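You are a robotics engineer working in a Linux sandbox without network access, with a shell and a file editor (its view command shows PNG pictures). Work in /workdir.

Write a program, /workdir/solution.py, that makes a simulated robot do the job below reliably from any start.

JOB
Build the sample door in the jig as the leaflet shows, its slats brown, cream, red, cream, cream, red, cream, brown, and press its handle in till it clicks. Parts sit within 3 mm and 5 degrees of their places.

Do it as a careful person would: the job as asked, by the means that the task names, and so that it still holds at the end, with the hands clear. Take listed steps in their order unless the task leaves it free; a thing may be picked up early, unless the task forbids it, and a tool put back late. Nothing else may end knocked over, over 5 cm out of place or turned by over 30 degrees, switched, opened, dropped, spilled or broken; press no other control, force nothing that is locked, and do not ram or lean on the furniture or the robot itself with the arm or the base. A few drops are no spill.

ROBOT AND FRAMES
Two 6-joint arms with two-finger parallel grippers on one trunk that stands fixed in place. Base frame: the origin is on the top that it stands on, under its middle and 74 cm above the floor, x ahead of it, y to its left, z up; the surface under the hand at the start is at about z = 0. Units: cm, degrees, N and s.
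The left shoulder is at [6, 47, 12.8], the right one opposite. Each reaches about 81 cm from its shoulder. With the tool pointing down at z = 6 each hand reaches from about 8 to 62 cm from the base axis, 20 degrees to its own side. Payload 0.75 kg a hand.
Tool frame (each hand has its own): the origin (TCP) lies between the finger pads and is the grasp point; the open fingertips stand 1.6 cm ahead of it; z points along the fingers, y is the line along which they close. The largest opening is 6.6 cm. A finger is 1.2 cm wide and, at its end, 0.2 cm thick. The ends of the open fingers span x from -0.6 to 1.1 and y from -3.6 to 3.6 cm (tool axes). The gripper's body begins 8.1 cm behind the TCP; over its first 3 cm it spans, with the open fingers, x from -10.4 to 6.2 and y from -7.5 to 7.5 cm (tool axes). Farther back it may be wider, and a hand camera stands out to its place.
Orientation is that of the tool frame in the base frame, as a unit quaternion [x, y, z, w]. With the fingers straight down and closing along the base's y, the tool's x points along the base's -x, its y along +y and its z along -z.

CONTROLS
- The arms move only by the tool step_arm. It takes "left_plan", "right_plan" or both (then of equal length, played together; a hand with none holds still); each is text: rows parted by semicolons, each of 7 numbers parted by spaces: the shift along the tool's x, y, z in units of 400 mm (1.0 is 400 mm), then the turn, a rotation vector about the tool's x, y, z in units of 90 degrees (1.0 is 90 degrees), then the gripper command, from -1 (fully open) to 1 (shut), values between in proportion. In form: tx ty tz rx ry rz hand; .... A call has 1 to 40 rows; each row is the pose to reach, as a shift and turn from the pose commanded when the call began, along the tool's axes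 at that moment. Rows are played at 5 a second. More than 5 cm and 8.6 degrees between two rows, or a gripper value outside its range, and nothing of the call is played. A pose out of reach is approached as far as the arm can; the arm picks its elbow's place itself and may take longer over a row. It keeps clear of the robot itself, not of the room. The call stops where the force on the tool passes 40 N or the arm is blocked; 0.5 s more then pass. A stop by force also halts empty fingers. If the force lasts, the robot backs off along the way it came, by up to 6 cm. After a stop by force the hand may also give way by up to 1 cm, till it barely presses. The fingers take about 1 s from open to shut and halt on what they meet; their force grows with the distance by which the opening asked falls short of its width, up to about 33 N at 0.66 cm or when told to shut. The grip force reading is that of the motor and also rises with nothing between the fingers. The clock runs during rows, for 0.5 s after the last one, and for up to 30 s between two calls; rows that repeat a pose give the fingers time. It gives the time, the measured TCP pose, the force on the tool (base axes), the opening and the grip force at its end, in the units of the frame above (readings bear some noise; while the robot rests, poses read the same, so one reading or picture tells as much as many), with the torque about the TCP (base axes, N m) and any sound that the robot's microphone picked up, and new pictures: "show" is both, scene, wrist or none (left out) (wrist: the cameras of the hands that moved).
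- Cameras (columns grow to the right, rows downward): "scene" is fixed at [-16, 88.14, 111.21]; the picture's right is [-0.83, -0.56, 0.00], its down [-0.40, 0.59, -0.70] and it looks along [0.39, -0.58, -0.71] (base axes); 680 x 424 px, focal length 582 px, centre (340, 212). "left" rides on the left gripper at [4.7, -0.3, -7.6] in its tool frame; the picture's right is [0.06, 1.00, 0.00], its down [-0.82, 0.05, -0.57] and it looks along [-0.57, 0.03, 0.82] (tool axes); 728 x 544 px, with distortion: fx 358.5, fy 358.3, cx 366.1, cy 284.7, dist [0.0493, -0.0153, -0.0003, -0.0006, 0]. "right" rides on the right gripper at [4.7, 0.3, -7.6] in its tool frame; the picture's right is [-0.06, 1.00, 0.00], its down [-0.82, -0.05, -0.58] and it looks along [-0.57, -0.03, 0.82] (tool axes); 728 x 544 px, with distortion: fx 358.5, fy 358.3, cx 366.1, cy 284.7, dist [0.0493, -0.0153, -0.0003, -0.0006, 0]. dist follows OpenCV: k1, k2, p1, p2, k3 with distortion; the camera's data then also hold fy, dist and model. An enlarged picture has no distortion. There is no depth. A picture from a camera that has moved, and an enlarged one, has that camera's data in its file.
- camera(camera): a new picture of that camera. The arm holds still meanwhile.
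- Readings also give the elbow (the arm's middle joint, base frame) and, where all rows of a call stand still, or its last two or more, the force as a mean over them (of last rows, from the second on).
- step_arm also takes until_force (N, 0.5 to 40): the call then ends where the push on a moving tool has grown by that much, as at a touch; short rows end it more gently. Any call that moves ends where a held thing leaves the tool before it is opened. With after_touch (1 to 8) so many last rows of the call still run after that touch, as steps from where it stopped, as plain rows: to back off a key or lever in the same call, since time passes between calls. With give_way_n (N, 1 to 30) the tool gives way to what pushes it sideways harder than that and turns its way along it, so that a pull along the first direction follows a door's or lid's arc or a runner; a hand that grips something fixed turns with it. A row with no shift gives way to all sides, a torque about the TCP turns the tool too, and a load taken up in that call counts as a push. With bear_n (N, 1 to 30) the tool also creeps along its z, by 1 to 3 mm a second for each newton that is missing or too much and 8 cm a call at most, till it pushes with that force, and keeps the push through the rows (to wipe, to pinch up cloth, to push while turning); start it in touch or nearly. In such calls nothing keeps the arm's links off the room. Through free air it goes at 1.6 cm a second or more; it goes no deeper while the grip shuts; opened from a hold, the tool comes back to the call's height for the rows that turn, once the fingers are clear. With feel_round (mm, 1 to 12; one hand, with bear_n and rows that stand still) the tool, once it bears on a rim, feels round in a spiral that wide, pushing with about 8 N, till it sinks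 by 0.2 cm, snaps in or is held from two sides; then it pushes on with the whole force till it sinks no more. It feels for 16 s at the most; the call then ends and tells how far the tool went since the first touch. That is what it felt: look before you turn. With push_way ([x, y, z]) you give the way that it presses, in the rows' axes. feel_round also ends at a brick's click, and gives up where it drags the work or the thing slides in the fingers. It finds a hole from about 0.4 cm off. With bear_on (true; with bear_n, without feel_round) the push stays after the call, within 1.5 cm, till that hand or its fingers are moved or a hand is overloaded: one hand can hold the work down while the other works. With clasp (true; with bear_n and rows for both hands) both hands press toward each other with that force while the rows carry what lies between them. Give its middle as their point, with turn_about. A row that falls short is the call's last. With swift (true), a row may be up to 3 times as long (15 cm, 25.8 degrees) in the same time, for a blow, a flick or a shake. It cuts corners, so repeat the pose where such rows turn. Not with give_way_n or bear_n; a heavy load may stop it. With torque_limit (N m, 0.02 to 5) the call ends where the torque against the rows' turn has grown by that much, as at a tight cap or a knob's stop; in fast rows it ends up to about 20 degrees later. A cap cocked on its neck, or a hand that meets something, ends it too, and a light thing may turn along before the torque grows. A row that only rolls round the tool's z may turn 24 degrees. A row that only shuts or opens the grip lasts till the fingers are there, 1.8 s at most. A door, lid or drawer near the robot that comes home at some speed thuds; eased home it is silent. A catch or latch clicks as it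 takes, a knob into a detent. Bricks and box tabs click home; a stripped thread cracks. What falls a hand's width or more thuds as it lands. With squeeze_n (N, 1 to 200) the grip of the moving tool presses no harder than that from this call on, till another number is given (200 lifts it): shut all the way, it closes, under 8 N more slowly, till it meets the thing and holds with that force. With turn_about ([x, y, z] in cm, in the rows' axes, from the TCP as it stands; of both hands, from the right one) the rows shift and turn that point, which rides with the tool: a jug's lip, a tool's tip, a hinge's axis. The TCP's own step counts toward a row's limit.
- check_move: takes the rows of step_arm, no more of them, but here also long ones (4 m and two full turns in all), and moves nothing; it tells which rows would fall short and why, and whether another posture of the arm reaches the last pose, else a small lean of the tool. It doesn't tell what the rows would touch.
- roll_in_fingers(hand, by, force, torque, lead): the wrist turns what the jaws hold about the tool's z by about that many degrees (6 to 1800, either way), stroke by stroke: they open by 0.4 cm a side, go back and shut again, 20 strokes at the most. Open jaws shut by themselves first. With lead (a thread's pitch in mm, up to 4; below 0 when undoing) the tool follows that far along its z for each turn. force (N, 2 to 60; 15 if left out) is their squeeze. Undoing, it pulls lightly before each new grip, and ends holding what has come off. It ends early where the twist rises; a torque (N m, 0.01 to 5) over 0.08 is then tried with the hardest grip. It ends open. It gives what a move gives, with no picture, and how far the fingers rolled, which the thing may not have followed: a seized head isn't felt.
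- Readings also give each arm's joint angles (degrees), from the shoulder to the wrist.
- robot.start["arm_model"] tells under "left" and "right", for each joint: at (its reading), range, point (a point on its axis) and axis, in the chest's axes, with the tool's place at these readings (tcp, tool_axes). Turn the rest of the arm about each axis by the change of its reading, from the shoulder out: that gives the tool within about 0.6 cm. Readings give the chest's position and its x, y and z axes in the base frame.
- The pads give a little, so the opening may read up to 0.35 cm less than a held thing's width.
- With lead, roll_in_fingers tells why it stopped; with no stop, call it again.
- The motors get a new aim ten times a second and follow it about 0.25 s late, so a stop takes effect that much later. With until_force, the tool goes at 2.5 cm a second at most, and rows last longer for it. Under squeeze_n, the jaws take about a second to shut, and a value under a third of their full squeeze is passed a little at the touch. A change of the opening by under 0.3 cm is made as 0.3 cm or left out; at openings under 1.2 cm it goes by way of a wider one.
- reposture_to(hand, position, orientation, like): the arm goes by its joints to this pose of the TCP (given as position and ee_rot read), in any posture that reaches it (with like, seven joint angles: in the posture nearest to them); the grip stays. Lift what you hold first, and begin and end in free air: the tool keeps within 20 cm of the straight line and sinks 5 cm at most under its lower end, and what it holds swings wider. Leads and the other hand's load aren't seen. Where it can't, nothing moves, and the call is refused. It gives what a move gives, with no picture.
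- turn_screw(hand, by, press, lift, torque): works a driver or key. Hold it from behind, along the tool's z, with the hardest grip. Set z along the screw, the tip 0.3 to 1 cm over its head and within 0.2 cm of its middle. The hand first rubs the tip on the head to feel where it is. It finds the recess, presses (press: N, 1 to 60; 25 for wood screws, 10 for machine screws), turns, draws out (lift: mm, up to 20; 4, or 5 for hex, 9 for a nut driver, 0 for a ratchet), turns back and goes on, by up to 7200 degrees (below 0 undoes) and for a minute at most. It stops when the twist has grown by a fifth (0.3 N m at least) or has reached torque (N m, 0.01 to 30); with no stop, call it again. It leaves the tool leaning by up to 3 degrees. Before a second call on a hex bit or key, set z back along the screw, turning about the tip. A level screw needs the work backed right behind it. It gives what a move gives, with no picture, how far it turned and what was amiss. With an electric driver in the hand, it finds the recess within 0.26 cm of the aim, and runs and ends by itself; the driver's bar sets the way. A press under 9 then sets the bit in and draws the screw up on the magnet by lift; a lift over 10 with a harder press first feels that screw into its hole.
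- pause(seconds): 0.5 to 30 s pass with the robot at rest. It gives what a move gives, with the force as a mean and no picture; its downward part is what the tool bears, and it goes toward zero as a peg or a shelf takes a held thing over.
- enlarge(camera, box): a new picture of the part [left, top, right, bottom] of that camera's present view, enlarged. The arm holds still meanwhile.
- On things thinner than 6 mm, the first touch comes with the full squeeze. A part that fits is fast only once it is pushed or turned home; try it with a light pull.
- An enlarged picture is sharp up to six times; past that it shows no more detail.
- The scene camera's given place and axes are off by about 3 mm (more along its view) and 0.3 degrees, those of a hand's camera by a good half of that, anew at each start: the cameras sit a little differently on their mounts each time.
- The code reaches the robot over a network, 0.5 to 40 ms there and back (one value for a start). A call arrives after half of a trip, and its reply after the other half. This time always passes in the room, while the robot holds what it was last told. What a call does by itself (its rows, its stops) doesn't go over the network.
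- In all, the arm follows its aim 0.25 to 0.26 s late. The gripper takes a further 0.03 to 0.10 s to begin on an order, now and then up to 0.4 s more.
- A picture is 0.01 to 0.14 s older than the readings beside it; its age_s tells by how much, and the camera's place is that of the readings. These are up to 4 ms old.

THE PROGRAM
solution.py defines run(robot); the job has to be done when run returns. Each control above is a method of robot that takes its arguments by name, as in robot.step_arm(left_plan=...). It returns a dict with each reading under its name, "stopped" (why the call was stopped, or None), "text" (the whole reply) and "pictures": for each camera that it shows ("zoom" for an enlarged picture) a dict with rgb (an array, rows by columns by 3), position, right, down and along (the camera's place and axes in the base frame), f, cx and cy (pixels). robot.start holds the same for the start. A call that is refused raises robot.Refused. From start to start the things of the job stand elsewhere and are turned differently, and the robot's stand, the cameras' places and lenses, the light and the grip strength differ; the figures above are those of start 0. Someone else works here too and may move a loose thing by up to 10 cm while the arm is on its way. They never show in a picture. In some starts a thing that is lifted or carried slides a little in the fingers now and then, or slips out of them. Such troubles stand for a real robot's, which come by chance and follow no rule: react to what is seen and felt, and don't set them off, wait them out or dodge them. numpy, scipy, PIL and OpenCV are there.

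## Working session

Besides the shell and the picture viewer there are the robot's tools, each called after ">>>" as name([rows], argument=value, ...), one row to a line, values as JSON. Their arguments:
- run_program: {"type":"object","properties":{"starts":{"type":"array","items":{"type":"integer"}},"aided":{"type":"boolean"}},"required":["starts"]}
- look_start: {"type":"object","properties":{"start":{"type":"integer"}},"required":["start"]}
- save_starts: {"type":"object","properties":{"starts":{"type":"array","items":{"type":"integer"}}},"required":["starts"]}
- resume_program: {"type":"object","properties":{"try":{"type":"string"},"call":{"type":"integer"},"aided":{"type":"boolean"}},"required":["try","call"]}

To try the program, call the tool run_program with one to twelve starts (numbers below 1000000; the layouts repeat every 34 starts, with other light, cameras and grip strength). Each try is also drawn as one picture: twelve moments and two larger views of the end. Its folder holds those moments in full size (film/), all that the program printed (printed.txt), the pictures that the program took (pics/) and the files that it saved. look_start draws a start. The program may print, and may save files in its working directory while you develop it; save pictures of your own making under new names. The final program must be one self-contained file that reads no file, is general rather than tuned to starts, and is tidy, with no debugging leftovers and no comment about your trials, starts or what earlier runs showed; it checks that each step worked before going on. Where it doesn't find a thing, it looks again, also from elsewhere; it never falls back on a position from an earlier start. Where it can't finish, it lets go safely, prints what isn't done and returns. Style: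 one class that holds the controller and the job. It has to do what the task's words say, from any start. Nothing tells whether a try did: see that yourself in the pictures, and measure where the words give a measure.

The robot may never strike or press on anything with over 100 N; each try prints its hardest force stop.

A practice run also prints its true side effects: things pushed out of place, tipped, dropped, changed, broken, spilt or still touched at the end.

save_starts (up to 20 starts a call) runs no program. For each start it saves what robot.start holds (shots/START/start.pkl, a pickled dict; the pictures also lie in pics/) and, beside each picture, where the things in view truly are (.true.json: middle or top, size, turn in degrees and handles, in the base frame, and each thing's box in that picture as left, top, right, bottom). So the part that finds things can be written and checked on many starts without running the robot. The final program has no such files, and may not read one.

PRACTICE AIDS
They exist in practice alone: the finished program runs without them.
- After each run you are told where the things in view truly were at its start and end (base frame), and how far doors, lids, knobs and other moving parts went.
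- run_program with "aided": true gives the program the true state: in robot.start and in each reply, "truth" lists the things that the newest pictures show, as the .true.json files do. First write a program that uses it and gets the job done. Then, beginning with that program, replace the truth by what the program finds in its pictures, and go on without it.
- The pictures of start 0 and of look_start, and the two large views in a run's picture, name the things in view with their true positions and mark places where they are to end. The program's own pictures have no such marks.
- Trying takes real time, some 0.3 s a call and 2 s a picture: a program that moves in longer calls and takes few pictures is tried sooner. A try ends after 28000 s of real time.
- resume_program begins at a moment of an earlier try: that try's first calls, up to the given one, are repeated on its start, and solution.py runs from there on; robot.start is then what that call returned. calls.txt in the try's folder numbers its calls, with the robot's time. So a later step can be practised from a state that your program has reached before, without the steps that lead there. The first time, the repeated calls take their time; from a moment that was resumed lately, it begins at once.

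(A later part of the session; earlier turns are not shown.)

```bash
cd /workdir && sed -n 230,336p src/c_control.py; sed -n 326,400p src/g_seat.py; cat dev/sol_sink.py | tail -50; grep -n "ENTRIES" -A14 src/a_geometry.py | head -50
```

```text
    # ------------------------------------------------------------ moving

    def send(self, hand, aims):
        """Plays these aims as rows, with more rows where they lie far apart. True if nothing cut it short."""
        arm, rows = self.arms[hand], []
        for before, after in itertools.pairwise([arm.aim, *aims]):
            far, angle = apart(before, after)
            count = 1 + int(max(far / 4.8, angle / 8.2))
            rows += list(between(before, after, np.arange(1, count + 1) / count))
        while rows:
            steps = step_of(inverse(arm.aim) @ np.array(rows[:40]))
            count = np.argmax(np.r_[length(steps[:, 3:]), 180] > 150)
            numbers = np.c_[steps[:count] / ([40] * 3 + [90] * 3), np.full(count, 1 - 2 * arm.opening / OPEN)]
            plan = ";".join(" ".join(f"{number:.6f}" for number in row) for row in numbers)
            self.reading = self.robot.step_arm(**{hand + "_plan": plan})
            arm.aim, rows = rows[count - 1], rows[count:]
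            self.clicked |= any(sound in str(self.reading.get("heard")) for sound in ("snap", "click"))
            if self.reading["stopped"] or "out of reach" in self.reading["text"]:
                arm.aim, arm.goal, arm.adrift = self.read_pose(hand), self.read_joints(hand), True
                return False
        return True

    def anchor(self, hand):
        """Gives the arm an aim that is known exactly, which it isn't at the start or after a stop."""
        arm, aim = self.arms[hand], shift(0, 0, 0.5) @ self.read_pose(hand)
        try:
            self.reading = self.robot.reposture_to(hand=hand, position=aim[:3, 3].tolist(),
                                                   orientation=Rotation.from_matrix(aim[:3, :3]).as_quat().tolist(),
                                                   like=list(self.reading[hand + "_joint angles"]))
        except self.robot.Refused:
            return
        arm.aim, arm.goal, arm.adrift = aim, self.read_joints(hand), bool(self.reading["stopped"])

    def play(self, hand, joints):
        """Takes the arm through rows of true joint angles, with its aim ahead by what friction and weight take."""
        arm = self.arms[hand]
        read = joints - self.bend(hand, joints - self.bend(hand, joints))
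        aims = read + arm.trim - SAG * gravity_load(read)
        for row, aim in zip(read, aims):
            arm.way, arm.goal = np.clip(arm.way + (row - arm.goal) / 0.06, -1, 1), row
            aim += FRICTION * arm.way
        return self.send(hand, link_poses(shoulder_of(hand), aims)[2])

    def glide(self, hand, tools, pace=1.5):
        """Moves the tool on straight lines through these poses, by about pace cm a row."""
        rows, goal = [], self.arms[hand].goal
        here = link_poses(self.shoulder(hand), goal + self.bend(hand, goal))[2]
        for before, after in itertools.pairwise([here, *tools]):
            far, angle = apart(before, after)
            count = int(np.ceil(max(far, angle / 4, 0.01) / pace))
            rows += list(between(before, after, np.arange(1, count + 1) / count))
        joints = self.solve(hand, np.array(rows))
        if slack(joints).min() < -2.5:
            raise Setback(f"the {hand} arm can't follow this line")
        crowded = self.gap_to_other(hand, joints) < min(1.2, self.gap_to_other(hand) - 0.1)
        if crowded and not self.arms[OTHER[hand]].held and not self.step_aside(OTHER[hand]):
            raise Setback(f"the {OTHER[hand]} arm can't get out of the way")
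        return self.play(hand, joints)

    def step_aside(self, hand):
        """Takes an arm back to its own side; False if there is no free way."""
        way = self.find_path(hand, PARKED[hand], 400)
        if way is not None:
            self.follow(hand, way)
        return way is not None

    def settle(self, hand, tool, within=0.12, tries=5):
        """Nudges the joints till the tool is at this pose or meets something; gives the distance that is left.

        The wrist moves in jerks, so the big joints make up for it.
        """
        arm, trim = self.arms[hand], self.arms[hand].trim
        for attempt in range(tries + 1):
            now, wanted = self.tool(hand), tool.copy()
            far, angle = apart(now, tool)
            if unit(now[:3, 3] - tool[:3, 3]) @ self.reading[hand + "_force"] > 12:
                arm.trim = trim
                self.glide(hand, [now])
                break
            if attempt == tries or (far < within and angle < 0.55):
                break
            if angle < 0.45:
                wanted[:3, :3] = now[:3, :3]
            error = np.clip(self.solve(hand, wanted) - self.joints(hand), -1.5, 1.5)
            error[3:] *= abs(error[3:]) > 0.17
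            way = np.where(abs(error) > 0.04, np.sign(error), arm.way)
            nudge = error * (1 if attempt < 2 else 0.75) + 0.85 * FRICTION * (way - arm.way)
            aim = joints_for(shoulder_of(hand), arm.aim) + nudge
            arm.way, arm.goal = way, self.read_joints(hand) + error
            arm.trim = np.clip(aim - arm.goal + SAG * gravity_load(arm.goal) - FRICTION * way, -1.5, 1.5)
            if not self.play(hand, (arm.goal + self.bend(hand, arm.goal))[None]):
                return np.inf
        return far

    def grip(self, hand, opening):
        arm = self.arms[hand]
        arm.opening = min(opening, OPEN)
        self.send(hand, [arm.aim])
        for _ in range(3):
            before = self.width(hand)
            if abs(before - arm.opening) < 0.2:
                break
            self.send(hand, [arm.aim])
            if abs(self.width(hand) - before) < 0.03:
                break

    def recover(self):
        """After a setback: notes a part that has left the hand, and gets both hands into free air."""
        hand = self.holder()
        if hand:
            self.grip(hand, 0)
            part = self.arms[hand].held
            part.setbacks += 1
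            if self.width(hand) < part.hold.width - 0.45:
                self.arms[hand].held = None
                self.forget(part, self.tool(hand)[:3, 3], 14)
        for hand in sorted(HANDS, key=lambda hand: self.arms[hand].held is not None):
            self.withdraw(hand)

    def attempt(self, action, *arguments):
        """Carries out an action; after a setback it says so, gets ready for the next one and gives False."""
        try:
            action(*arguments)
        except (Setback, self.robot.Refused) as trouble:
            print(f"Setback with {self.confirmed} parts in place: {trouble}.")
            with suppress(Setback, self.robot.Refused):
                self.recover()
            return False
        return True

    def finish(self):
        """Lays down what is still held and takes both hands away from the door."""
        for hand in HANDS:
            self.attempt(self.withdraw, hand)
            for _ in range(8):
                if self.arms[hand].held:
                    self.attempt(self.put_down, hand)
            self.attempt(self.go, hand, PARKED[hand])

    def build(self):
        effort = Counter()
        try:
            self.survey()
            while (step := self.confirmed) < len(STEPS):
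                if effort[step] > 60:
                    raise Stuck(f"the {STEPS[step][0]} can't be brought into its place")
                effort[step] += 1 if self.attempt(self.advance) else 3
            print("The door is built and its handle has clicked in.")
            self.square()
        except (Setback, Stuck) as trouble:
            left = ", ".join(f"{stuff} {kind}" for kind, stuff in STEPS[self.confirmed:])
            print(f"Not done: {trouble}." + (f" Not in place: {left}." if left else ""))
        self.finish()

    def trace(self, *args):
        pass


def run(robot):
    DoorBuilder(robot).build()
import sys; sys.path.insert(0,'/workdir/dev')
from harness import *
M=build.load()
def run(robot):
    st=int(os.getcwd().split('start')[-1].split('_')[0])
    M.STOP=2
    if st in (116,123): M.STILE_SLANTS=(-3,6.5,8,6.5)
    ct=M.DoorBuilder.carry_through
    def carry_through(s,hand,poses,pace=0.25):
        r=ct(s,hand,poses,pace)
        if pace==0.4:
            p=s.arms[hand].held
            log('  SINK',hand,'width',p.hold.width,'off',(s.tool(hand)@p.grasp-poses[-1])[:3,3],'force',s.reading[hand+'_force'],r)
        return r
    M.DoorBuilder.carry_through=carry_through
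    main(M,robot,save=False)
258:ENTRIES = {
259-    "stile": Record(corner=(1.6, 0.95), depth=0.8, sights=corners(box((-2.4, 4.1), 2.5, (-4, 7))),
260-                    window=box((-2.4, 4.1), 2.5, (-4, 7)),
261-                    keys=[(-0.45, -0.25, 0.6, 0, 9), (-0.45, -0.25, -0.13, 0, 9), (-0.45, 0.25, -0.18, 0, 9),
262-                          (-0.45, 0.25, -0.7, 0, 7), (-0.45, 0.1, -1.3, -1, 3), (-0.45, 0, -1.9, -2, 0)]),
263-    "rail": Record(corner=(8, 0.3), depth=0.5, window=box(11, 1.5, (-2, 4)),
264-                   sights=np.vstack([corners(end) for end in mirrored(box((7, 11), 1.2, 1.5), "x")]),
265-                   keys=[(-0.3, -0.25, 0.5, 2.5, 8), (-0.3, -0.25, -0.15, 2.5, 8), (-0.3, 0.45, -0.45, 2.7, 8),
266-                         (0.2, 0, -0.5, 2.9, 8), (0.2, -0.25, -0.5, 2.7, 8), (0.2, -0.25, -0.5, 1.25, 8),
267-                         (0.2, 0.45, -0.6, 0.35, 7), (0, 0, -1.2, 0, 0)]),
268-    "handle": Record(corner=(3, 0.15), depth=0.25, sights=corners(box(4.5, 1, (0, 3))), window=box(7, 1.5, (-2, 5)),
269-                     keys=[(-0.5, -0.25, 0.5, 7, 12), (-0.5, -0.25, -0.15, 7, 12), (-0.5, 0.4, -0.35, 7, 12),
270-                           (-0.5, 0.1, -0.45, 7, 0), (0.35, 0, -0.45, 7, 0), (0.35, 0, -0.55, 0, 0),
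271-                           (-0.05, 0, -0.75, 0, 0)]),
272-}
```

>>> run_program(starts=[139,140,141,142,143,144,145,146,147,148,149])

```text
start 139: the program ran to its end; ended at 1095 s after 751 calls; force stops 0; side effects: none; picture: runs/060_start139/film.png
truly, at the start (base frame, cm): grooved oak stile middle [47.3, -41.6, 1.0], turned -87.0 degrees; grooved oak stile middle [43.5, -51.4, 1.0], turned -79.0 degrees; plain oak rail middle [24.8, -9.4, 1.5], turned -95.0 degrees; walnut slat middle [42.7, 21.9, 0.8], turned -85.0 degrees; maple slat middle [24.2, 26.0, 0.8], turned -90.0 degrees; cherry slat middle [54.6, -16.4, 0.8], turned -124.0 degrees; maple slat middle [33.6, 24.9, 0.8], turned -96.0 degrees; plain oak rail middle [22.8, -37.9, 1.5], turned 18.0 degrees; maple slat middle [49.1, 16.1, 0.8], turned -81.0 degrees; cherry slat middle [12.3, 8.7, 0.8], turned -106.0 degrees; maple slat middle [19.4, 16.3, 0.8], turned -97.0 degrees; walnut slat middle [32.8, 8.5, 0.8], turned -5.0 degrees; slotted oak rail middle [11.0, -14.7, 1.5], turned -73.0 degrees; brass carrying handle middle [12.6, -27.3, 0.7], turned -7.0 degrees; leaflet middle [62.6, 25.5, 13.3], turned -90.0 degrees
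truly, at the end (base frame, cm): grooved oak stile middle [36.0, -19.1, 12.8], turned -90.0 degrees; grooved oak stile middle [36.0, -0.9, 12.8], turned 90.0 degrees; plain oak rail middle [36.0, -10.0, 4.5], turned 90.0 degrees; walnut slat middle [36.0, -9.9, 20.9], turned 90.0 degrees; maple slat middle [36.0, -10.0, 11.6], turned 90.0 degrees; cherry slat middle [36.0, -10.0, 10.0], turned -90.0 degrees; maple slat middle [36.0, -9.9, 19.3], turned 90.0 degrees; plain oak rail middle [36.0, -10.0, 13.9], turned -90.0 degrees; maple slat middle [36.0, -10.0, 16.2], turned 90.0 degrees; cherry slat middle [36.0, -9.9, 17.7], turned 90.0 degrees; maple slat middle [36.0, -10.0, 8.4], turned -90.0 degrees; walnut slat middle [36.0, -10.0, 6.8], turned 90.0 degrees; slotted oak rail middle [36.0, -9.9, 23.2], turned -90.0 degrees; brass carrying handle middle [36.0, -9.9, 25.9], turned 89.0 degrees
The door is built and its handle has clicked in.
The tops of the stiles are within 1.4 mm of their places.

start 140: the program ran to its end; ended at 1048 s after 700 calls; force stops 0; side effects: none; picture: runs/060_start140/film.png
truly, at the start (base frame, cm): grooved oak stile middle [47.0, -30.8, 1.0], turned -81.0 degrees; grooved oak stile middle [35.9, -41.7, 1.0], turned -105.0 degrees; plain oak rail middle [20.6, 19.1, 1.5], turned 16.0 degrees; walnut slat middle [31.2, 36.8, 0.8], turned 82.0 degrees; maple slat middle [12.9, 30.2, 0.8], turned 44.0 degrees; cherry slat middle [49.0, 33.4, 0.8], turned -109.0 degrees; maple slat middle [38.1, 34.5, 0.8], turned -84.0 degrees; plain oak rail middle [9.4, -9.7, 1.5], turned -73.0 degrees; maple slat middle [50.2, 14.7, 0.8], turned -112.0 degrees; cherry slat middle [32.2, -1.5, 0.8], turned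 106.0 degrees; maple slat middle [16.8, 3.0, 0.8], turned 6.0 degrees; walnut slat middle [42.7, 32.4, 0.8], turned -92.0 degrees; slotted oak rail middle [55.7, -17.4, 1.5], turned 26.0 degrees; brass carrying handle middle [55.9, -3.2, 0.7], turned -113.0 degrees; leaflet middle [66.9, 37.4, 13.3], turned -89.0 degrees
truly, at the end (base frame, cm): grooved oak stile middle [41.0, -9.1, 12.8], turned -90.0 degrees; grooved oak stile middle [41.0, 9.1, 12.8], turned 90.0 degrees; plain oak rail middle [41.0, 0.0, 13.9], turned -90.0 degrees; walnut slat middle [41.0, 0.0, 20.9], turned 90.0 degrees; maple slat middle [41.0, 0.0, 8.4], turned 90.0 degrees; cherry slat middle [41.0, 0.0, 10.0], turned 90.0 degrees; maple slat middle [41.0, 0.0, 11.6], turned 90.0 degrees; plain oak rail middle [41.0, 0.0, 4.5], turned -90.0 degrees; maple slat middle [41.0, 0.0, 19.3], turned 90.0 degrees; cherry slat middle [41.0, 0.0, 17.7], turned 90.0 degrees; maple slat middle [41.0, 0.0, 16.2], turned -90.0 degrees; walnut slat middle [41.0, 0.0, 6.8], turned -90.0 degrees; slotted oak rail middle [41.0, 0.1, 23.2], turned -90.0 degrees; brass carrying handle middle [41.0, 0.1, 25.9], turned 90.0 degrees; leaflet middle [66.9, 37.4, 13.3], turned -89.0 degrees
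The door is built and its handle has clicked in.
The tops of the stiles are within 1.5 mm of their places.

start 141: the program ran to its end; ended at 1194 s after 804 calls; force stops 0; side effects: none; picture: runs/060_start141/film.png
truly, at the start (base frame, cm): grooved oak stile middle [46.6, -23.5, 1.0], turned -86.0 degrees; grooved oak stile middle [52.1, -36.5, 1.0], turned -112.0 degrees; plain oak rail middle [26.9, 1.3, 1.5], turned -91.0 degrees; walnut slat middle [12.9, 29.7, 0.8], turned 168.0 degrees; maple slat middle [44.1, 19.5, 0.8], turned -8.0 degrees; cherry slat middle [24.3, 14.0, 0.8], turned 10.0 degrees; maple slat middle [9.5, 18.8, 0.8], turned 3.0 degrees; plain oak rail middle [13.7, -6.8, 1.5], turned 123.0 degrees; maple slat middle [56.2, 7.1, 0.8], turned -170.0 degrees; cherry slat middle [29.4, 32.7, 0.8], turned 97.0 degrees; maple slat middle [52.6, 36.3, 0.8], turned -106.0 degrees; walnut slat middle [44.0, 35.6, 0.8], turned -105.0 degrees; slotted oak rail middle [58.5, -4.8, 1.5], turned 82.0 degrees; brass carrying handle middle [30.4, -31.7, 0.7], turned -39.0 degrees; leaflet middle [67.3, 32.0, 13.3], turned -90.0 degrees
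truly, at the end (base frame, cm): grooved oak stile middle [41.0, -9.1, 12.8], turned -90.0 degrees; grooved oak stile middle [41.0, 9.1, 12.8], turned 90.0 degrees; plain oak rail middle [41.0, 0.0, 4.5], turned -90.0 degrees; walnut slat middle [41.0, 0.0, 20.9], turned 90.0 degrees; maple slat middle [41.0, 0.0, 11.6], turned -90.0 degrees; cherry slat middle [41.0, 0.0, 10.0], turned -90.0 degrees; maple slat middle [41.0, 0.0, 8.4], turned -90.0 degrees; plain oak rail middle [41.0, 0.0, 13.9], turned -90.0 degrees; maple slat middle [41.0, 0.0, 16.2], turned -90.0 degrees; cherry slat middle [41.0, 0.0, 17.7], turned 90.0 degrees; maple slat middle [41.0, 0.0, 19.3], turned -90.0 degrees; walnut slat middle [41.0, 0.0, 6.8], turned 90.0 degrees; slotted oak rail middle [41.0, -0.1, 23.2], turned -90.0 degrees; brass carrying handle middle [41.0, -0.1, 25.9], turned 90.0 degrees
Setback with 5 parts in place: the slat isn't where it was.
Setback with 7 parts in place: the rail has slipped out of the right hand.
Setback with 11 parts in place: the left arm was stopped on its way (stopped in row 1 (left hand): the held thing left the tool; the commanded pose is now the measured one).
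The door is built and its handle has clicked in.
The tops of the stiles are within 1.0 mm of their places.

start 142: the program ran to its end; ended at 1086 s after 726 calls; force stops 0; side effects: none; picture: runs/060_start142/film.png
truly, at the start (base frame, cm): grooved oak stile middle [31.3, -36.1, 1.0], turned -96.0 degrees; grooved oak stile middle [39.3, -46.4, 1.0], turned -96.0 degrees; plain oak rail middle [16.3, 0.4, 1.5], turned 14.0 degrees; walnut slat middle [51.9, 5.9, 0.8], turned -14.0 degrees; maple slat middle [4.7, 17.2, 0.8], turned 52.0 degrees; cherry slat middle [38.5, 28.3, 0.8], turned -85.0 degrees; maple slat middle [28.3, 26.1, 0.8], turned -89.0 degrees; plain oak rail middle [6.5, -29.3, 1.5], turned -18.0 degrees; maple slat middle [52.4, -8.7, 0.8], turned 154.0 degrees; cherry slat middle [17.9, 13.7, 0.8], turned 78.0 degrees; maple slat middle [22.6, 36.1, 0.8], turned 89.0 degrees; walnut slat middle [33.6, 29.1, 0.8], turned -91.0 degrees; slotted oak rail middle [7.9, -16.3, 1.5], turned 117.0 degrees; brass carrying handle middle [53.1, -20.4, 0.7], turned 58.0 degrees; leaflet middle [54.2, 32.5, 13.3], turned -89.0 degrees
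truly, at the end (base frame, cm): grooved oak stile middle [31.0, 4.1, 12.8], turned 90.0 degrees; grooved oak stile middle [31.0, -14.1, 12.8], turned -90.0 degrees; plain oak rail middle [31.0, -5.1, 13.9], turned 90.0 degrees; walnut slat middle [31.0, -5.1, 20.9], turned -90.0 degrees; maple slat middle [31.0, -5.0, 11.6], turned 90.0 degrees; cherry slat middle [31.0, -5.0, 10.0], turned 90.0 degrees; maple slat middle [31.0, -5.0, 8.4], turned 90.0 degrees; plain oak rail middle [31.0, -5.0, 4.5], turned 90.0 degrees; maple slat middle [31.0, -5.0, 16.2], turned 90.0 degrees; cherry slat middle [31.0, -5.1, 17.7], turned -90.0 degrees; maple slat middle [31.0, -5.0, 19.3], turned -90.0 degrees; walnut slat middle [31.0, -5.0, 6.8], turned 90.0 degrees; slotted oak rail middle [31.0, -4.9, 23.2], turned -90.0 degrees; brass carrying handle middle [31.0, -4.9, 25.9], turned 90.0 degrees; leaflet middle [54.2, 32.5, 13.3], turned -89.0 degrees
Setback with 12 parts in place: the slotted rail isn't where it was.
The door is built and its handle has clicked in.
The tops of the stiles are within 1.5 mm of their places.

start 143: the program ran to its end; ended at 1092 s after 749 calls; force stops 0; side effects: none; picture: runs/060_start143/film.png
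truly, at the start (base frame, cm): grooved oak stile middle [47.4, -35.7, 1.0], turned -86.0 degrees; grooved oak stile middle [44.0, -51.4, 1.0], turned -58.0 degrees; plain oak rail middle [11.9, -13.9, 1.5], turned 144.0 degrees; walnut slat middle [46.6, 22.4, 0.8], turned -90.0 degrees; maple slat middle [17.7, 5.9, 0.8], turned 129.0 degrees; cherry slat middle [52.2, 26.2, 0.8], turned 75.0 degrees; maple slat middle [35.7, 16.1, 0.8], turned -97.0 degrees; plain oak rail middle [8.4, -32.6, 1.5], turned 154.0 degrees; maple slat middle [53.9, -16.4, 0.8], turned 126.0 degrees; cherry slat middle [41.0, 22.2, 0.8], turned 89.0 degrees; maple slat middle [28.1, 5.2, 0.8], turned 88.0 degrees; walnut slat middle [24.9, 24.9, 0.8], turned 50.0 degrees; slotted oak rail middle [59.3, -26.3, 1.5], turned 1.0 degrees; brass carrying handle middle [21.5, -48.8, 0.7], turned -19.0 degrees; leaflet middle [67.4, 23.0, 13.3], turned -90.0 degrees
truly, at the end (base frame, cm): grooved oak stile middle [41.0, -19.1, 12.8], turned -90.0 degrees; grooved oak stile middle [41.0, -0.9, 12.8], turned 90.0 degrees; plain oak rail middle [41.0, -10.0, 13.9], turned 90.0 degrees; walnut slat middle [41.0, -10.0, 20.9], turned -90.0 degrees; maple slat middle [41.0, -10.0, 11.6], turned 90.0 degrees; cherry slat middle [41.0, -10.0, 10.0], turned 90.0 degrees; maple slat middle [41.0, -10.0, 19.3], turned 90.0 degrees; plain oak rail middle [41.0, -10.0, 4.5], turned -90.0 degrees; maple slat middle [41.0, -10.0, 8.4], turned 90.0 degrees; cherry slat middle [41.0, -10.0, 17.7], turned 90.0 degrees; maple slat middle [41.0, -10.0, 16.2], turned -90.0 degrees; walnut slat middle [41.0, -10.0, 6.8], turned 90.0 degrees; slotted oak rail middle [41.0, -10.0, 23.2], turned 90.0 degrees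; brass carrying handle middle [41.0, -10.0, 25.9], turned 89.0 degrees
Setback with 4 parts in place: the slat isn't where it was.
The door is built and its handle has clicked in.
The tops of the stiles are within 1.3 mm of their places.

start 144: the program ran to its end; ended at 1162 s after 796 calls; force stops 0; side effects: none; picture: runs/060_start144/film.png
truly, at the start (base frame, cm): grooved oak stile middle [46.5, -21.6, 1.0], turned -85.0 degrees; grooved oak stile middle [42.5, -37.7, 1.0], turned -116.0 degrees; plain oak rail middle [32.3, -7.6, 1.5], turned -109.0 degrees; walnut slat middle [46.4, 31.8, 0.8], turned -83.0 degrees; maple slat middle [21.8, 11.9, 0.8], turned -127.0 degrees; cherry slat middle [50.9, 33.4, 0.8], turned -90.0 degrees; maple slat middle [9.4, 26.5, 0.8], turned -87.0 degrees; plain oak rail middle [12.4, -26.2, 1.5], turned -125.0 degrees; maple slat middle [55.1, 31.0, 0.8], turned -90.0 degrees; cherry slat middle [25.4, 29.6, 0.8], turned -62.0 degrees; maple slat middle [40.8, 20.9, 0.8], turned -1.0 degrees; walnut slat middle [35.0, 40.0, 0.8], turned 95.0 degrees; slotted oak rail middle [63.9, -0.8, 1.5], turned 178.0 degrees; brass carrying handle middle [11.6, -9.5, 0.7], turned -131.0 degrees; leaflet middle [66.9, 31.7, 13.3], turned -90.0 degrees
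truly, at the end (base frame, cm): grooved oak stile middle [41.0, 9.1, 12.8], turned 90.0 degrees; grooved oak stile middle [41.0, -9.1, 12.8], turned -90.0 degrees; plain oak rail middle [41.0, 0.0, 4.5], turned -90.0 degrees; walnut slat middle [41.0, 0.0, 6.8], turned -90.0 degrees; maple slat middle [41.0, 0.0, 16.2], turned -90.0 degrees; cherry slat middle [41.0, 0.0, 10.0], turned -90.0 degrees; maple slat middle [41.0, 0.0, 8.4], turned -90.0 degrees; plain oak rail middle [41.0, 0.0, 13.9], turned -90.0 degrees; maple slat middle [41.0, -0.1, 19.3], turned -90.0 degrees; cherry slat middle [41.0, 0.0, 17.7], turned 90.0 degrees; maple slat middle [41.0, 0.0, 11.6], turned -90.0 degrees; walnut slat middle [41.0, 0.0, 20.9], turned -90.0 degrees; slotted oak rail middle [41.0, 0.0, 23.2], turned 90.0 degrees; brass carrying handle middle [41.0, 0.0, 25.9], turned 91.0 degrees
Setback with 11 parts in place: the right arm was stopped on its way (stopped in row 18 (right hand): the held thing left the tool; the commanded pose is now the measured one).
Setback with 12 parts in place: the left arm was stopped on its way (stopped in row 6 (left hand): the held thing left the tool; the commanded pose is now the measured one).
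The door is built and its handle has clicked in.
The tops of the stiles are within 1.6 mm of their places.

start 145: the program ran to its end; ended at 1042 s after 678 calls; force stops 0; side effects: none; picture: runs/060_start145/film.png
truly, at the start (base frame, cm): grooved oak stile middle [44.3, -35.5, 1.0], turned -83.0 degrees; grooved oak stile middle [41.6, -43.1, 1.0], turned -86.0 degrees; plain oak rail middle [26.9, -6.3, 1.5], turned 106.0 degrees; walnut slat middle [31.0, 23.3, 0.8], turned 85.0 degrees; maple slat middle [15.8, 29.3, 0.8], turned 131.0 degrees; cherry slat middle [45.0, 14.9, 0.8], turned -1.0 degrees; maple slat middle [11.1, 15.9, 0.8], turned -167.0 degrees; plain oak rail middle [13.1, 1.2, 1.5], turned -93.0 degrees; maple slat middle [54.8, 28.2, 0.8], turned -89.0 degrees; cherry slat middle [24.9, 8.3, 0.8], turned -177.0 degrees; maple slat middle [52.4, -5.4, 0.8], turned -75.0 degrees; walnut slat middle [41.9, 28.9, 0.8], turned 141.0 degrees; slotted oak rail middle [49.7, -26.2, 1.5], turned -173.0 degrees; brass carrying handle middle [9.5, -23.5, 0.7], turned 153.0 degrees
truly, at the end (base frame, cm): grooved oak stile middle [41.0, 4.1, 12.8], turned 90.0 degrees; grooved oak stile middle [41.0, -14.0, 12.8], turned -90.0 degrees; plain oak rail middle [41.0, -5.0, 4.5], turned 90.0 degrees; walnut slat middle [41.0, -4.9, 20.9], turned 90.0 degrees; maple slat middle [41.0, -5.0, 11.6], turned 90.0 degrees; cherry slat middle [41.0, -5.0, 17.7], turned 90.0 degrees; maple slat middle [41.0, -5.0, 8.4], turned -90.0 degrees; plain oak rail middle [41.0, -5.0, 13.9], turned 90.0 degrees; maple slat middle [41.0, -5.0, 19.3], turned 90.0 degrees; cherry slat middle [41.0, -5.0, 10.0], turned -90.0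 degrees; maple slat middle [41.0, -5.0, 16.2], turned -90.0 degrees; walnut slat middle [41.0, -5.0, 6.8], turned -90.0 degrees; slotted oak rail middle [41.0, -4.9, 23.2], turned -90.0 degrees; brass carrying handle middle [41.0, -4.9, 25.9], turned 89.0 degrees
Setback with 4 parts in place: the slat isn't where it was.
The door is built and its handle has clicked in.
The tops of the stiles are within 0.8 mm of their places.

start 146: the program ran to its end; ended at 1099 s after 740 calls; force stops 0; side effects: none; picture: runs/060_start146/film.png
truly, at the start (base frame, cm): grooved oak stile middle [52.8, -38.5, 1.0], turned -80.0 degrees; grooved oak stile middle [49.9, -48.6, 1.0], turned -92.0 degrees; plain oak rail middle [21.4, -13.1, 1.5], turned 20.0 degrees; walnut slat middle [41.4, 30.3, 0.8], turned 84.0 degrees; maple slat middle [19.3, 33.7, 0.8], turned 2.0 degrees; cherry slat middle [45.9, 21.8, 0.8], turned -89.0 degrees; maple slat middle [32.1, 24.8, 0.8], turned -93.0 degrees; plain oak rail middle [20.7, -37.2, 1.5], turned 162.0 degrees; maple slat middle [48.8, 3.1, 0.8], turned 88.0 degrees; cherry slat middle [23.6, 13.7, 0.8], turned -109.0 degrees; maple slat middle [36.2, 32.5, 0.8], turned -93.0 degrees; walnut slat middle [14.2, 19.8, 0.8], turned -120.0 degrees; slotted oak rail middle [57.6, -13.6, 1.5], turned -60.0 degrees; brass carrying handle middle [12.1, -4.6, 0.7], turned -13.0 degrees; leaflet middle [62.2, 27.9, 13.3], turned -91.0 degrees
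truly, at the end (base frame, cm): grooved oak stile middle [36.0, -0.9, 12.8], turned 90.0 degrees; grooved oak stile middle [36.0, -19.1, 12.8], turned -90.0 degrees; plain oak rail middle [36.0, -10.0, 4.5], turned -90.0 degrees; walnut slat middle [36.0, -10.0, 20.9], turned -90.0 degrees; maple slat middle [36.0, -10.0, 16.2], turned -90.0 degrees; cherry slat middle [36.0, -10.0, 17.7], turned -90.0 degrees; maple slat middle [36.0, -10.0, 8.4], turned -90.0 degrees; plain oak rail middle [36.0, -10.0, 13.9], turned 90.0 degrees; maple slat middle [36.0, -10.0, 19.3], turned 90.0 degrees; cherry slat middle [36.0, -10.0, 10.0], turned 90.0 degrees; maple slat middle [36.0, -10.0, 11.6], turned 90.0 degrees; walnut slat middle [36.0, -10.0, 6.8], turned -90.0 degrees; slotted oak rail middle [36.0, -10.0, 23.2], turned 90.0 degrees; brass carrying handle middle [36.0, -10.0, 25.9], turned 89.0 degrees; leaflet middle [62.2, 27.9, 13.3], turned -91.0 degrees
Setback with 0 parts in place: the right arm can't follow this line.
Setback with 5 parts in place: no free way for the right arm.
The door is built and its handle has clicked in.
The tops of the stiles are within 1.8 mm of their places.

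start 147: the program ran to its end; ended at 1052 s after 698 calls; force stops 0; side effects: none; picture: runs/060_start147/film.png
truly, at the start (base frame, cm): grooved oak stile middle [48.5, -29.6, 1.0], turned -93.0 degrees; grooved oak stile middle [46.2, -37.9, 1.0], turned -85.0 degrees; plain oak rail middle [14.0, -27.4, 1.5], turned 165.0 degrees; walnut slat middle [47.1, 46.3, 0.8], turned 87.0 degrees; maple slat middle [42.4, 30.1, 0.8], turned -84.0 degrees; cherry slat middle [47.7, 12.1, 0.8], turned -78.0 degrees; maple slat middle [37.9, 31.0, 0.8], turned -90.0 degrees; plain oak rail middle [17.2, -0.6, 1.5], turned 94.0 degrees; maple slat middle [53.3, 23.5, 0.8], turned -96.0 degrees; cherry slat middle [7.7, 17.9, 0.8], turned 85.0 degrees; maple slat middle [22.0, 34.3, 0.8], turned 150.0 degrees; walnut slat middle [27.2, 14.7, 0.8], turned 34.0 degrees; slotted oak rail middle [61.2, -17.1, 1.5], turned -7.0 degrees; brass carrying handle middle [20.0, -37.9, 0.7], turned 157.0 degrees; leaflet middle [67.3, 24.8, 13.3], turned -89.0 degrees
truly, at the end (base frame, cm): grooved oak stile middle [41.0, -9.1, 12.8], turned -90.0 degrees; grooved oak stile middle [41.0, 9.1, 12.8], turned 90.0 degrees; plain oak rail middle [41.0, 0.0, 13.9], turned -90.0 degrees; walnut slat middle [41.0, 0.0, 20.9], turned -90.0 degrees; maple slat middle [41.0, 0.0, 11.6], turned -90.0 degrees; cherry slat middle [41.0, 0.0, 17.7], turned -90.0 degrees; maple slat middle [41.0, 0.0, 8.4], turned 90.0 degrees; plain oak rail middle [41.0, 0.0, 4.5], turned 90.0 degrees; maple slat middle [41.0, 0.0, 16.2], turned -90.0 degrees; cherry slat middle [41.0, 0.0, 10.0], turned -90.0 degrees; maple slat middle [41.0, 0.0, 19.3], turned 90.0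 degrees; walnut slat middle [41.0, 0.0, 6.8], turned 90.0 degrees; slotted oak rail middle [41.0, 0.1, 23.2], turned 90.0 degrees; brass carrying handle middle [41.0, 0.1, 25.9], turned 90.0 degrees
The door is built and its handle has clicked in.
The tops of the stiles are within 1.7 mm of their places.

start 148: the program ran to its end; ended at 1144 s after 731 calls; force stops 0; side effects: none; picture: runs/060_start148/film.png
truly, at the start (base frame, cm): grooved oak stile middle [45.3, -39.7, 1.0], turned -83.0 degrees; grooved oak stile middle [35.5, -47.1, 1.0], turned -91.0 degrees; plain oak rail middle [13.1, -8.3, 1.5], turned 26.0 degrees; walnut slat middle [35.1, 18.0, 0.8], turned -101.0 degrees; maple slat middle [8.7, 6.0, 0.8], turned -100.0 degrees; cherry slat middle [47.3, -13.4, 0.8], turned -71.0 degrees; maple slat middle [14.4, 34.4, 0.8], turned -162.0 degrees; plain oak rail middle [30.0, -52.7, 1.5], turned 0.0 degrees; maple slat middle [44.4, 23.4, 0.8], turned -84.0 degrees; cherry slat middle [17.9, 18.6, 0.8], turned 67.0 degrees; maple slat middle [39.9, 27.7, 0.8], turned 92.0 degrees; walnut slat middle [27.2, 21.9, 0.8], turned 107.0 degrees; slotted oak rail middle [6.0, -28.4, 1.5], turned -85.0 degrees; brass carrying handle middle [41.5, -30.4, 0.7], turned 32.0 degrees; leaflet middle [57.4, 21.1, 13.3], turned -90.0 degrees
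truly, at the end (base frame, cm): grooved oak stile middle [31.0, -0.9, 12.8], turned 90.0 degrees; grooved oak stile middle [31.0, -19.2, 12.8], turned -90.0 degrees; plain oak rail middle [31.0, -10.0, 4.5], turned -90.0 degrees; walnut slat middle [31.0, -10.1, 20.9], turned 90.0 degrees; maple slat middle [31.0, -10.1, 19.3], turned -90.0 degrees; cherry slat middle [31.0, -10.1, 17.7], turned -90.0 degrees; maple slat middle [31.0, -10.0, 8.4], turned -90.0 degrees; plain oak rail middle [31.0, -10.0, 13.9], turned 90.0 degrees; maple slat middle [31.0, -10.1, 16.2], turned -90.0 degrees; cherry slat middle [31.0, -10.0, 10.0], turned -90.0 degrees; maple slat middle [31.0, -10.0, 11.6], turned -90.0 degrees; walnut slat middle [31.0, -10.0, 6.8], turned 90.0 degrees; slotted oak rail middle [31.0, -10.2, 23.2], turned -90.0 degrees; brass carrying handle middle [31.0, -10.2, 25.9], turned 90.0 degrees; leaflet middle [57.4, 21.1, 13.3], turned -90.0 degrees
The door is built and its handle has clicked in.
The tops of the stiles are within 1.1 mm of their places.

start 149: the program ran to its end; ended at 1197 s after 790 calls; force stops 0; side effects: none; picture: runs/060_start149/film.png
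truly, at the start (base frame, cm): grooved oak stile middle [25.6, -27.3, 1.0], turned -89.0 degrees; grooved oak stile middle [25.4, -41.5, 1.0], turned -114.0 degrees; plain oak rail middle [15.5, 7.4, 1.5], turned -165.0 degrees; walnut slat middle [28.0, 28.7, 0.8], turned -91.0 degrees; maple slat middle [15.6, 20.1, 0.8], turned -74.0 degrees; cherry slat middle [39.4, 28.1, 0.8], turned -96.0 degrees; maple slat middle [44.8, 19.3, 0.8], turned 86.0 degrees; plain oak rail middle [-6.2, -20.0, 1.5], turned -68.0 degrees; maple slat middle [43.2, -0.4, 0.8], turned 146.0 degrees; cherry slat middle [4.9, 23.8, 0.8], turned -128.0 degrees; maple slat middle [23.2, 24.2, 0.8], turned 80.0 degrees; walnut slat middle [33.4, 25.3, 0.8], turned -79.0 degrees; slotted oak rail middle [30.5, -20.2, 1.5], turned 4.0 degrees; brass carrying handle middle [9.3, -9.9, 0.7], turned -114.0 degrees; leaflet middle [57.4, 33.0, 13.3], turned -90.0 degrees
truly, at the end (base frame, cm): grooved oak stile middle [31.0, -9.1, 12.8], turned -90.0 degrees; grooved oak stile middle [31.0, 9.1, 12.8], turned 90.0 degrees; plain oak rail middle [31.0, 0.0, 13.9], turned -90.0 degrees; walnut slat middle [31.0, 0.0, 6.8], turned 90.0 degrees; maple slat middle [31.0, 0.0, 8.4], turned 90.0 degrees; cherry slat middle [31.0, 0.0, 10.0], turned -90.0 degrees; maple slat middle [31.0, 0.0, 11.6], turned -90.0 degrees; plain oak rail middle [31.0, 0.0, 4.5], turned -90.0 degrees; maple slat middle [31.0, 0.0, 16.2], turned -90.0 degrees; cherry slat middle [31.0, 0.1, 17.7], turned -90.0 degrees; maple slat middle [31.0, 0.0, 19.3], turned -90.0 degrees; walnut slat middle [31.0, 0.0, 20.9], turned -90.0 degrees; slotted oak rail middle [31.0, 0.0, 23.2], turned 90.0 degrees; brass carrying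 handle middle [31.0, 0.0, 25.9], turned 90.0 degrees; leaflet middle [57.4, 33.0, 13.3], turned -90.0 degrees
Setback with 2 parts in place: a rail isn't as it seemed from afar.
Setback with 9 parts in place: the left arm was stopped on its way (stopped in row 9 (left hand): the held thing left the tool; the commanded pose is now the measured one).
Setback with 13 parts in place: the right arm was stopped on its way (stopped in row 5 (right hand): the held thing left the tool; the commanded pose is now the measured one).
The door is built and its handle has clicked in.
The tops of the stiles are within 1.4 mm of their places.
```

```bash
cd /workdir && cmp solution.py dev/solution_056.py && echo same && ls runs | tail -12
```

```text
same
059_start130
060_start139
060_start140
060_start141
060_start142
060_start143
060_start144
060_start145
060_start146
060_start147
060_start148
060_start149
```

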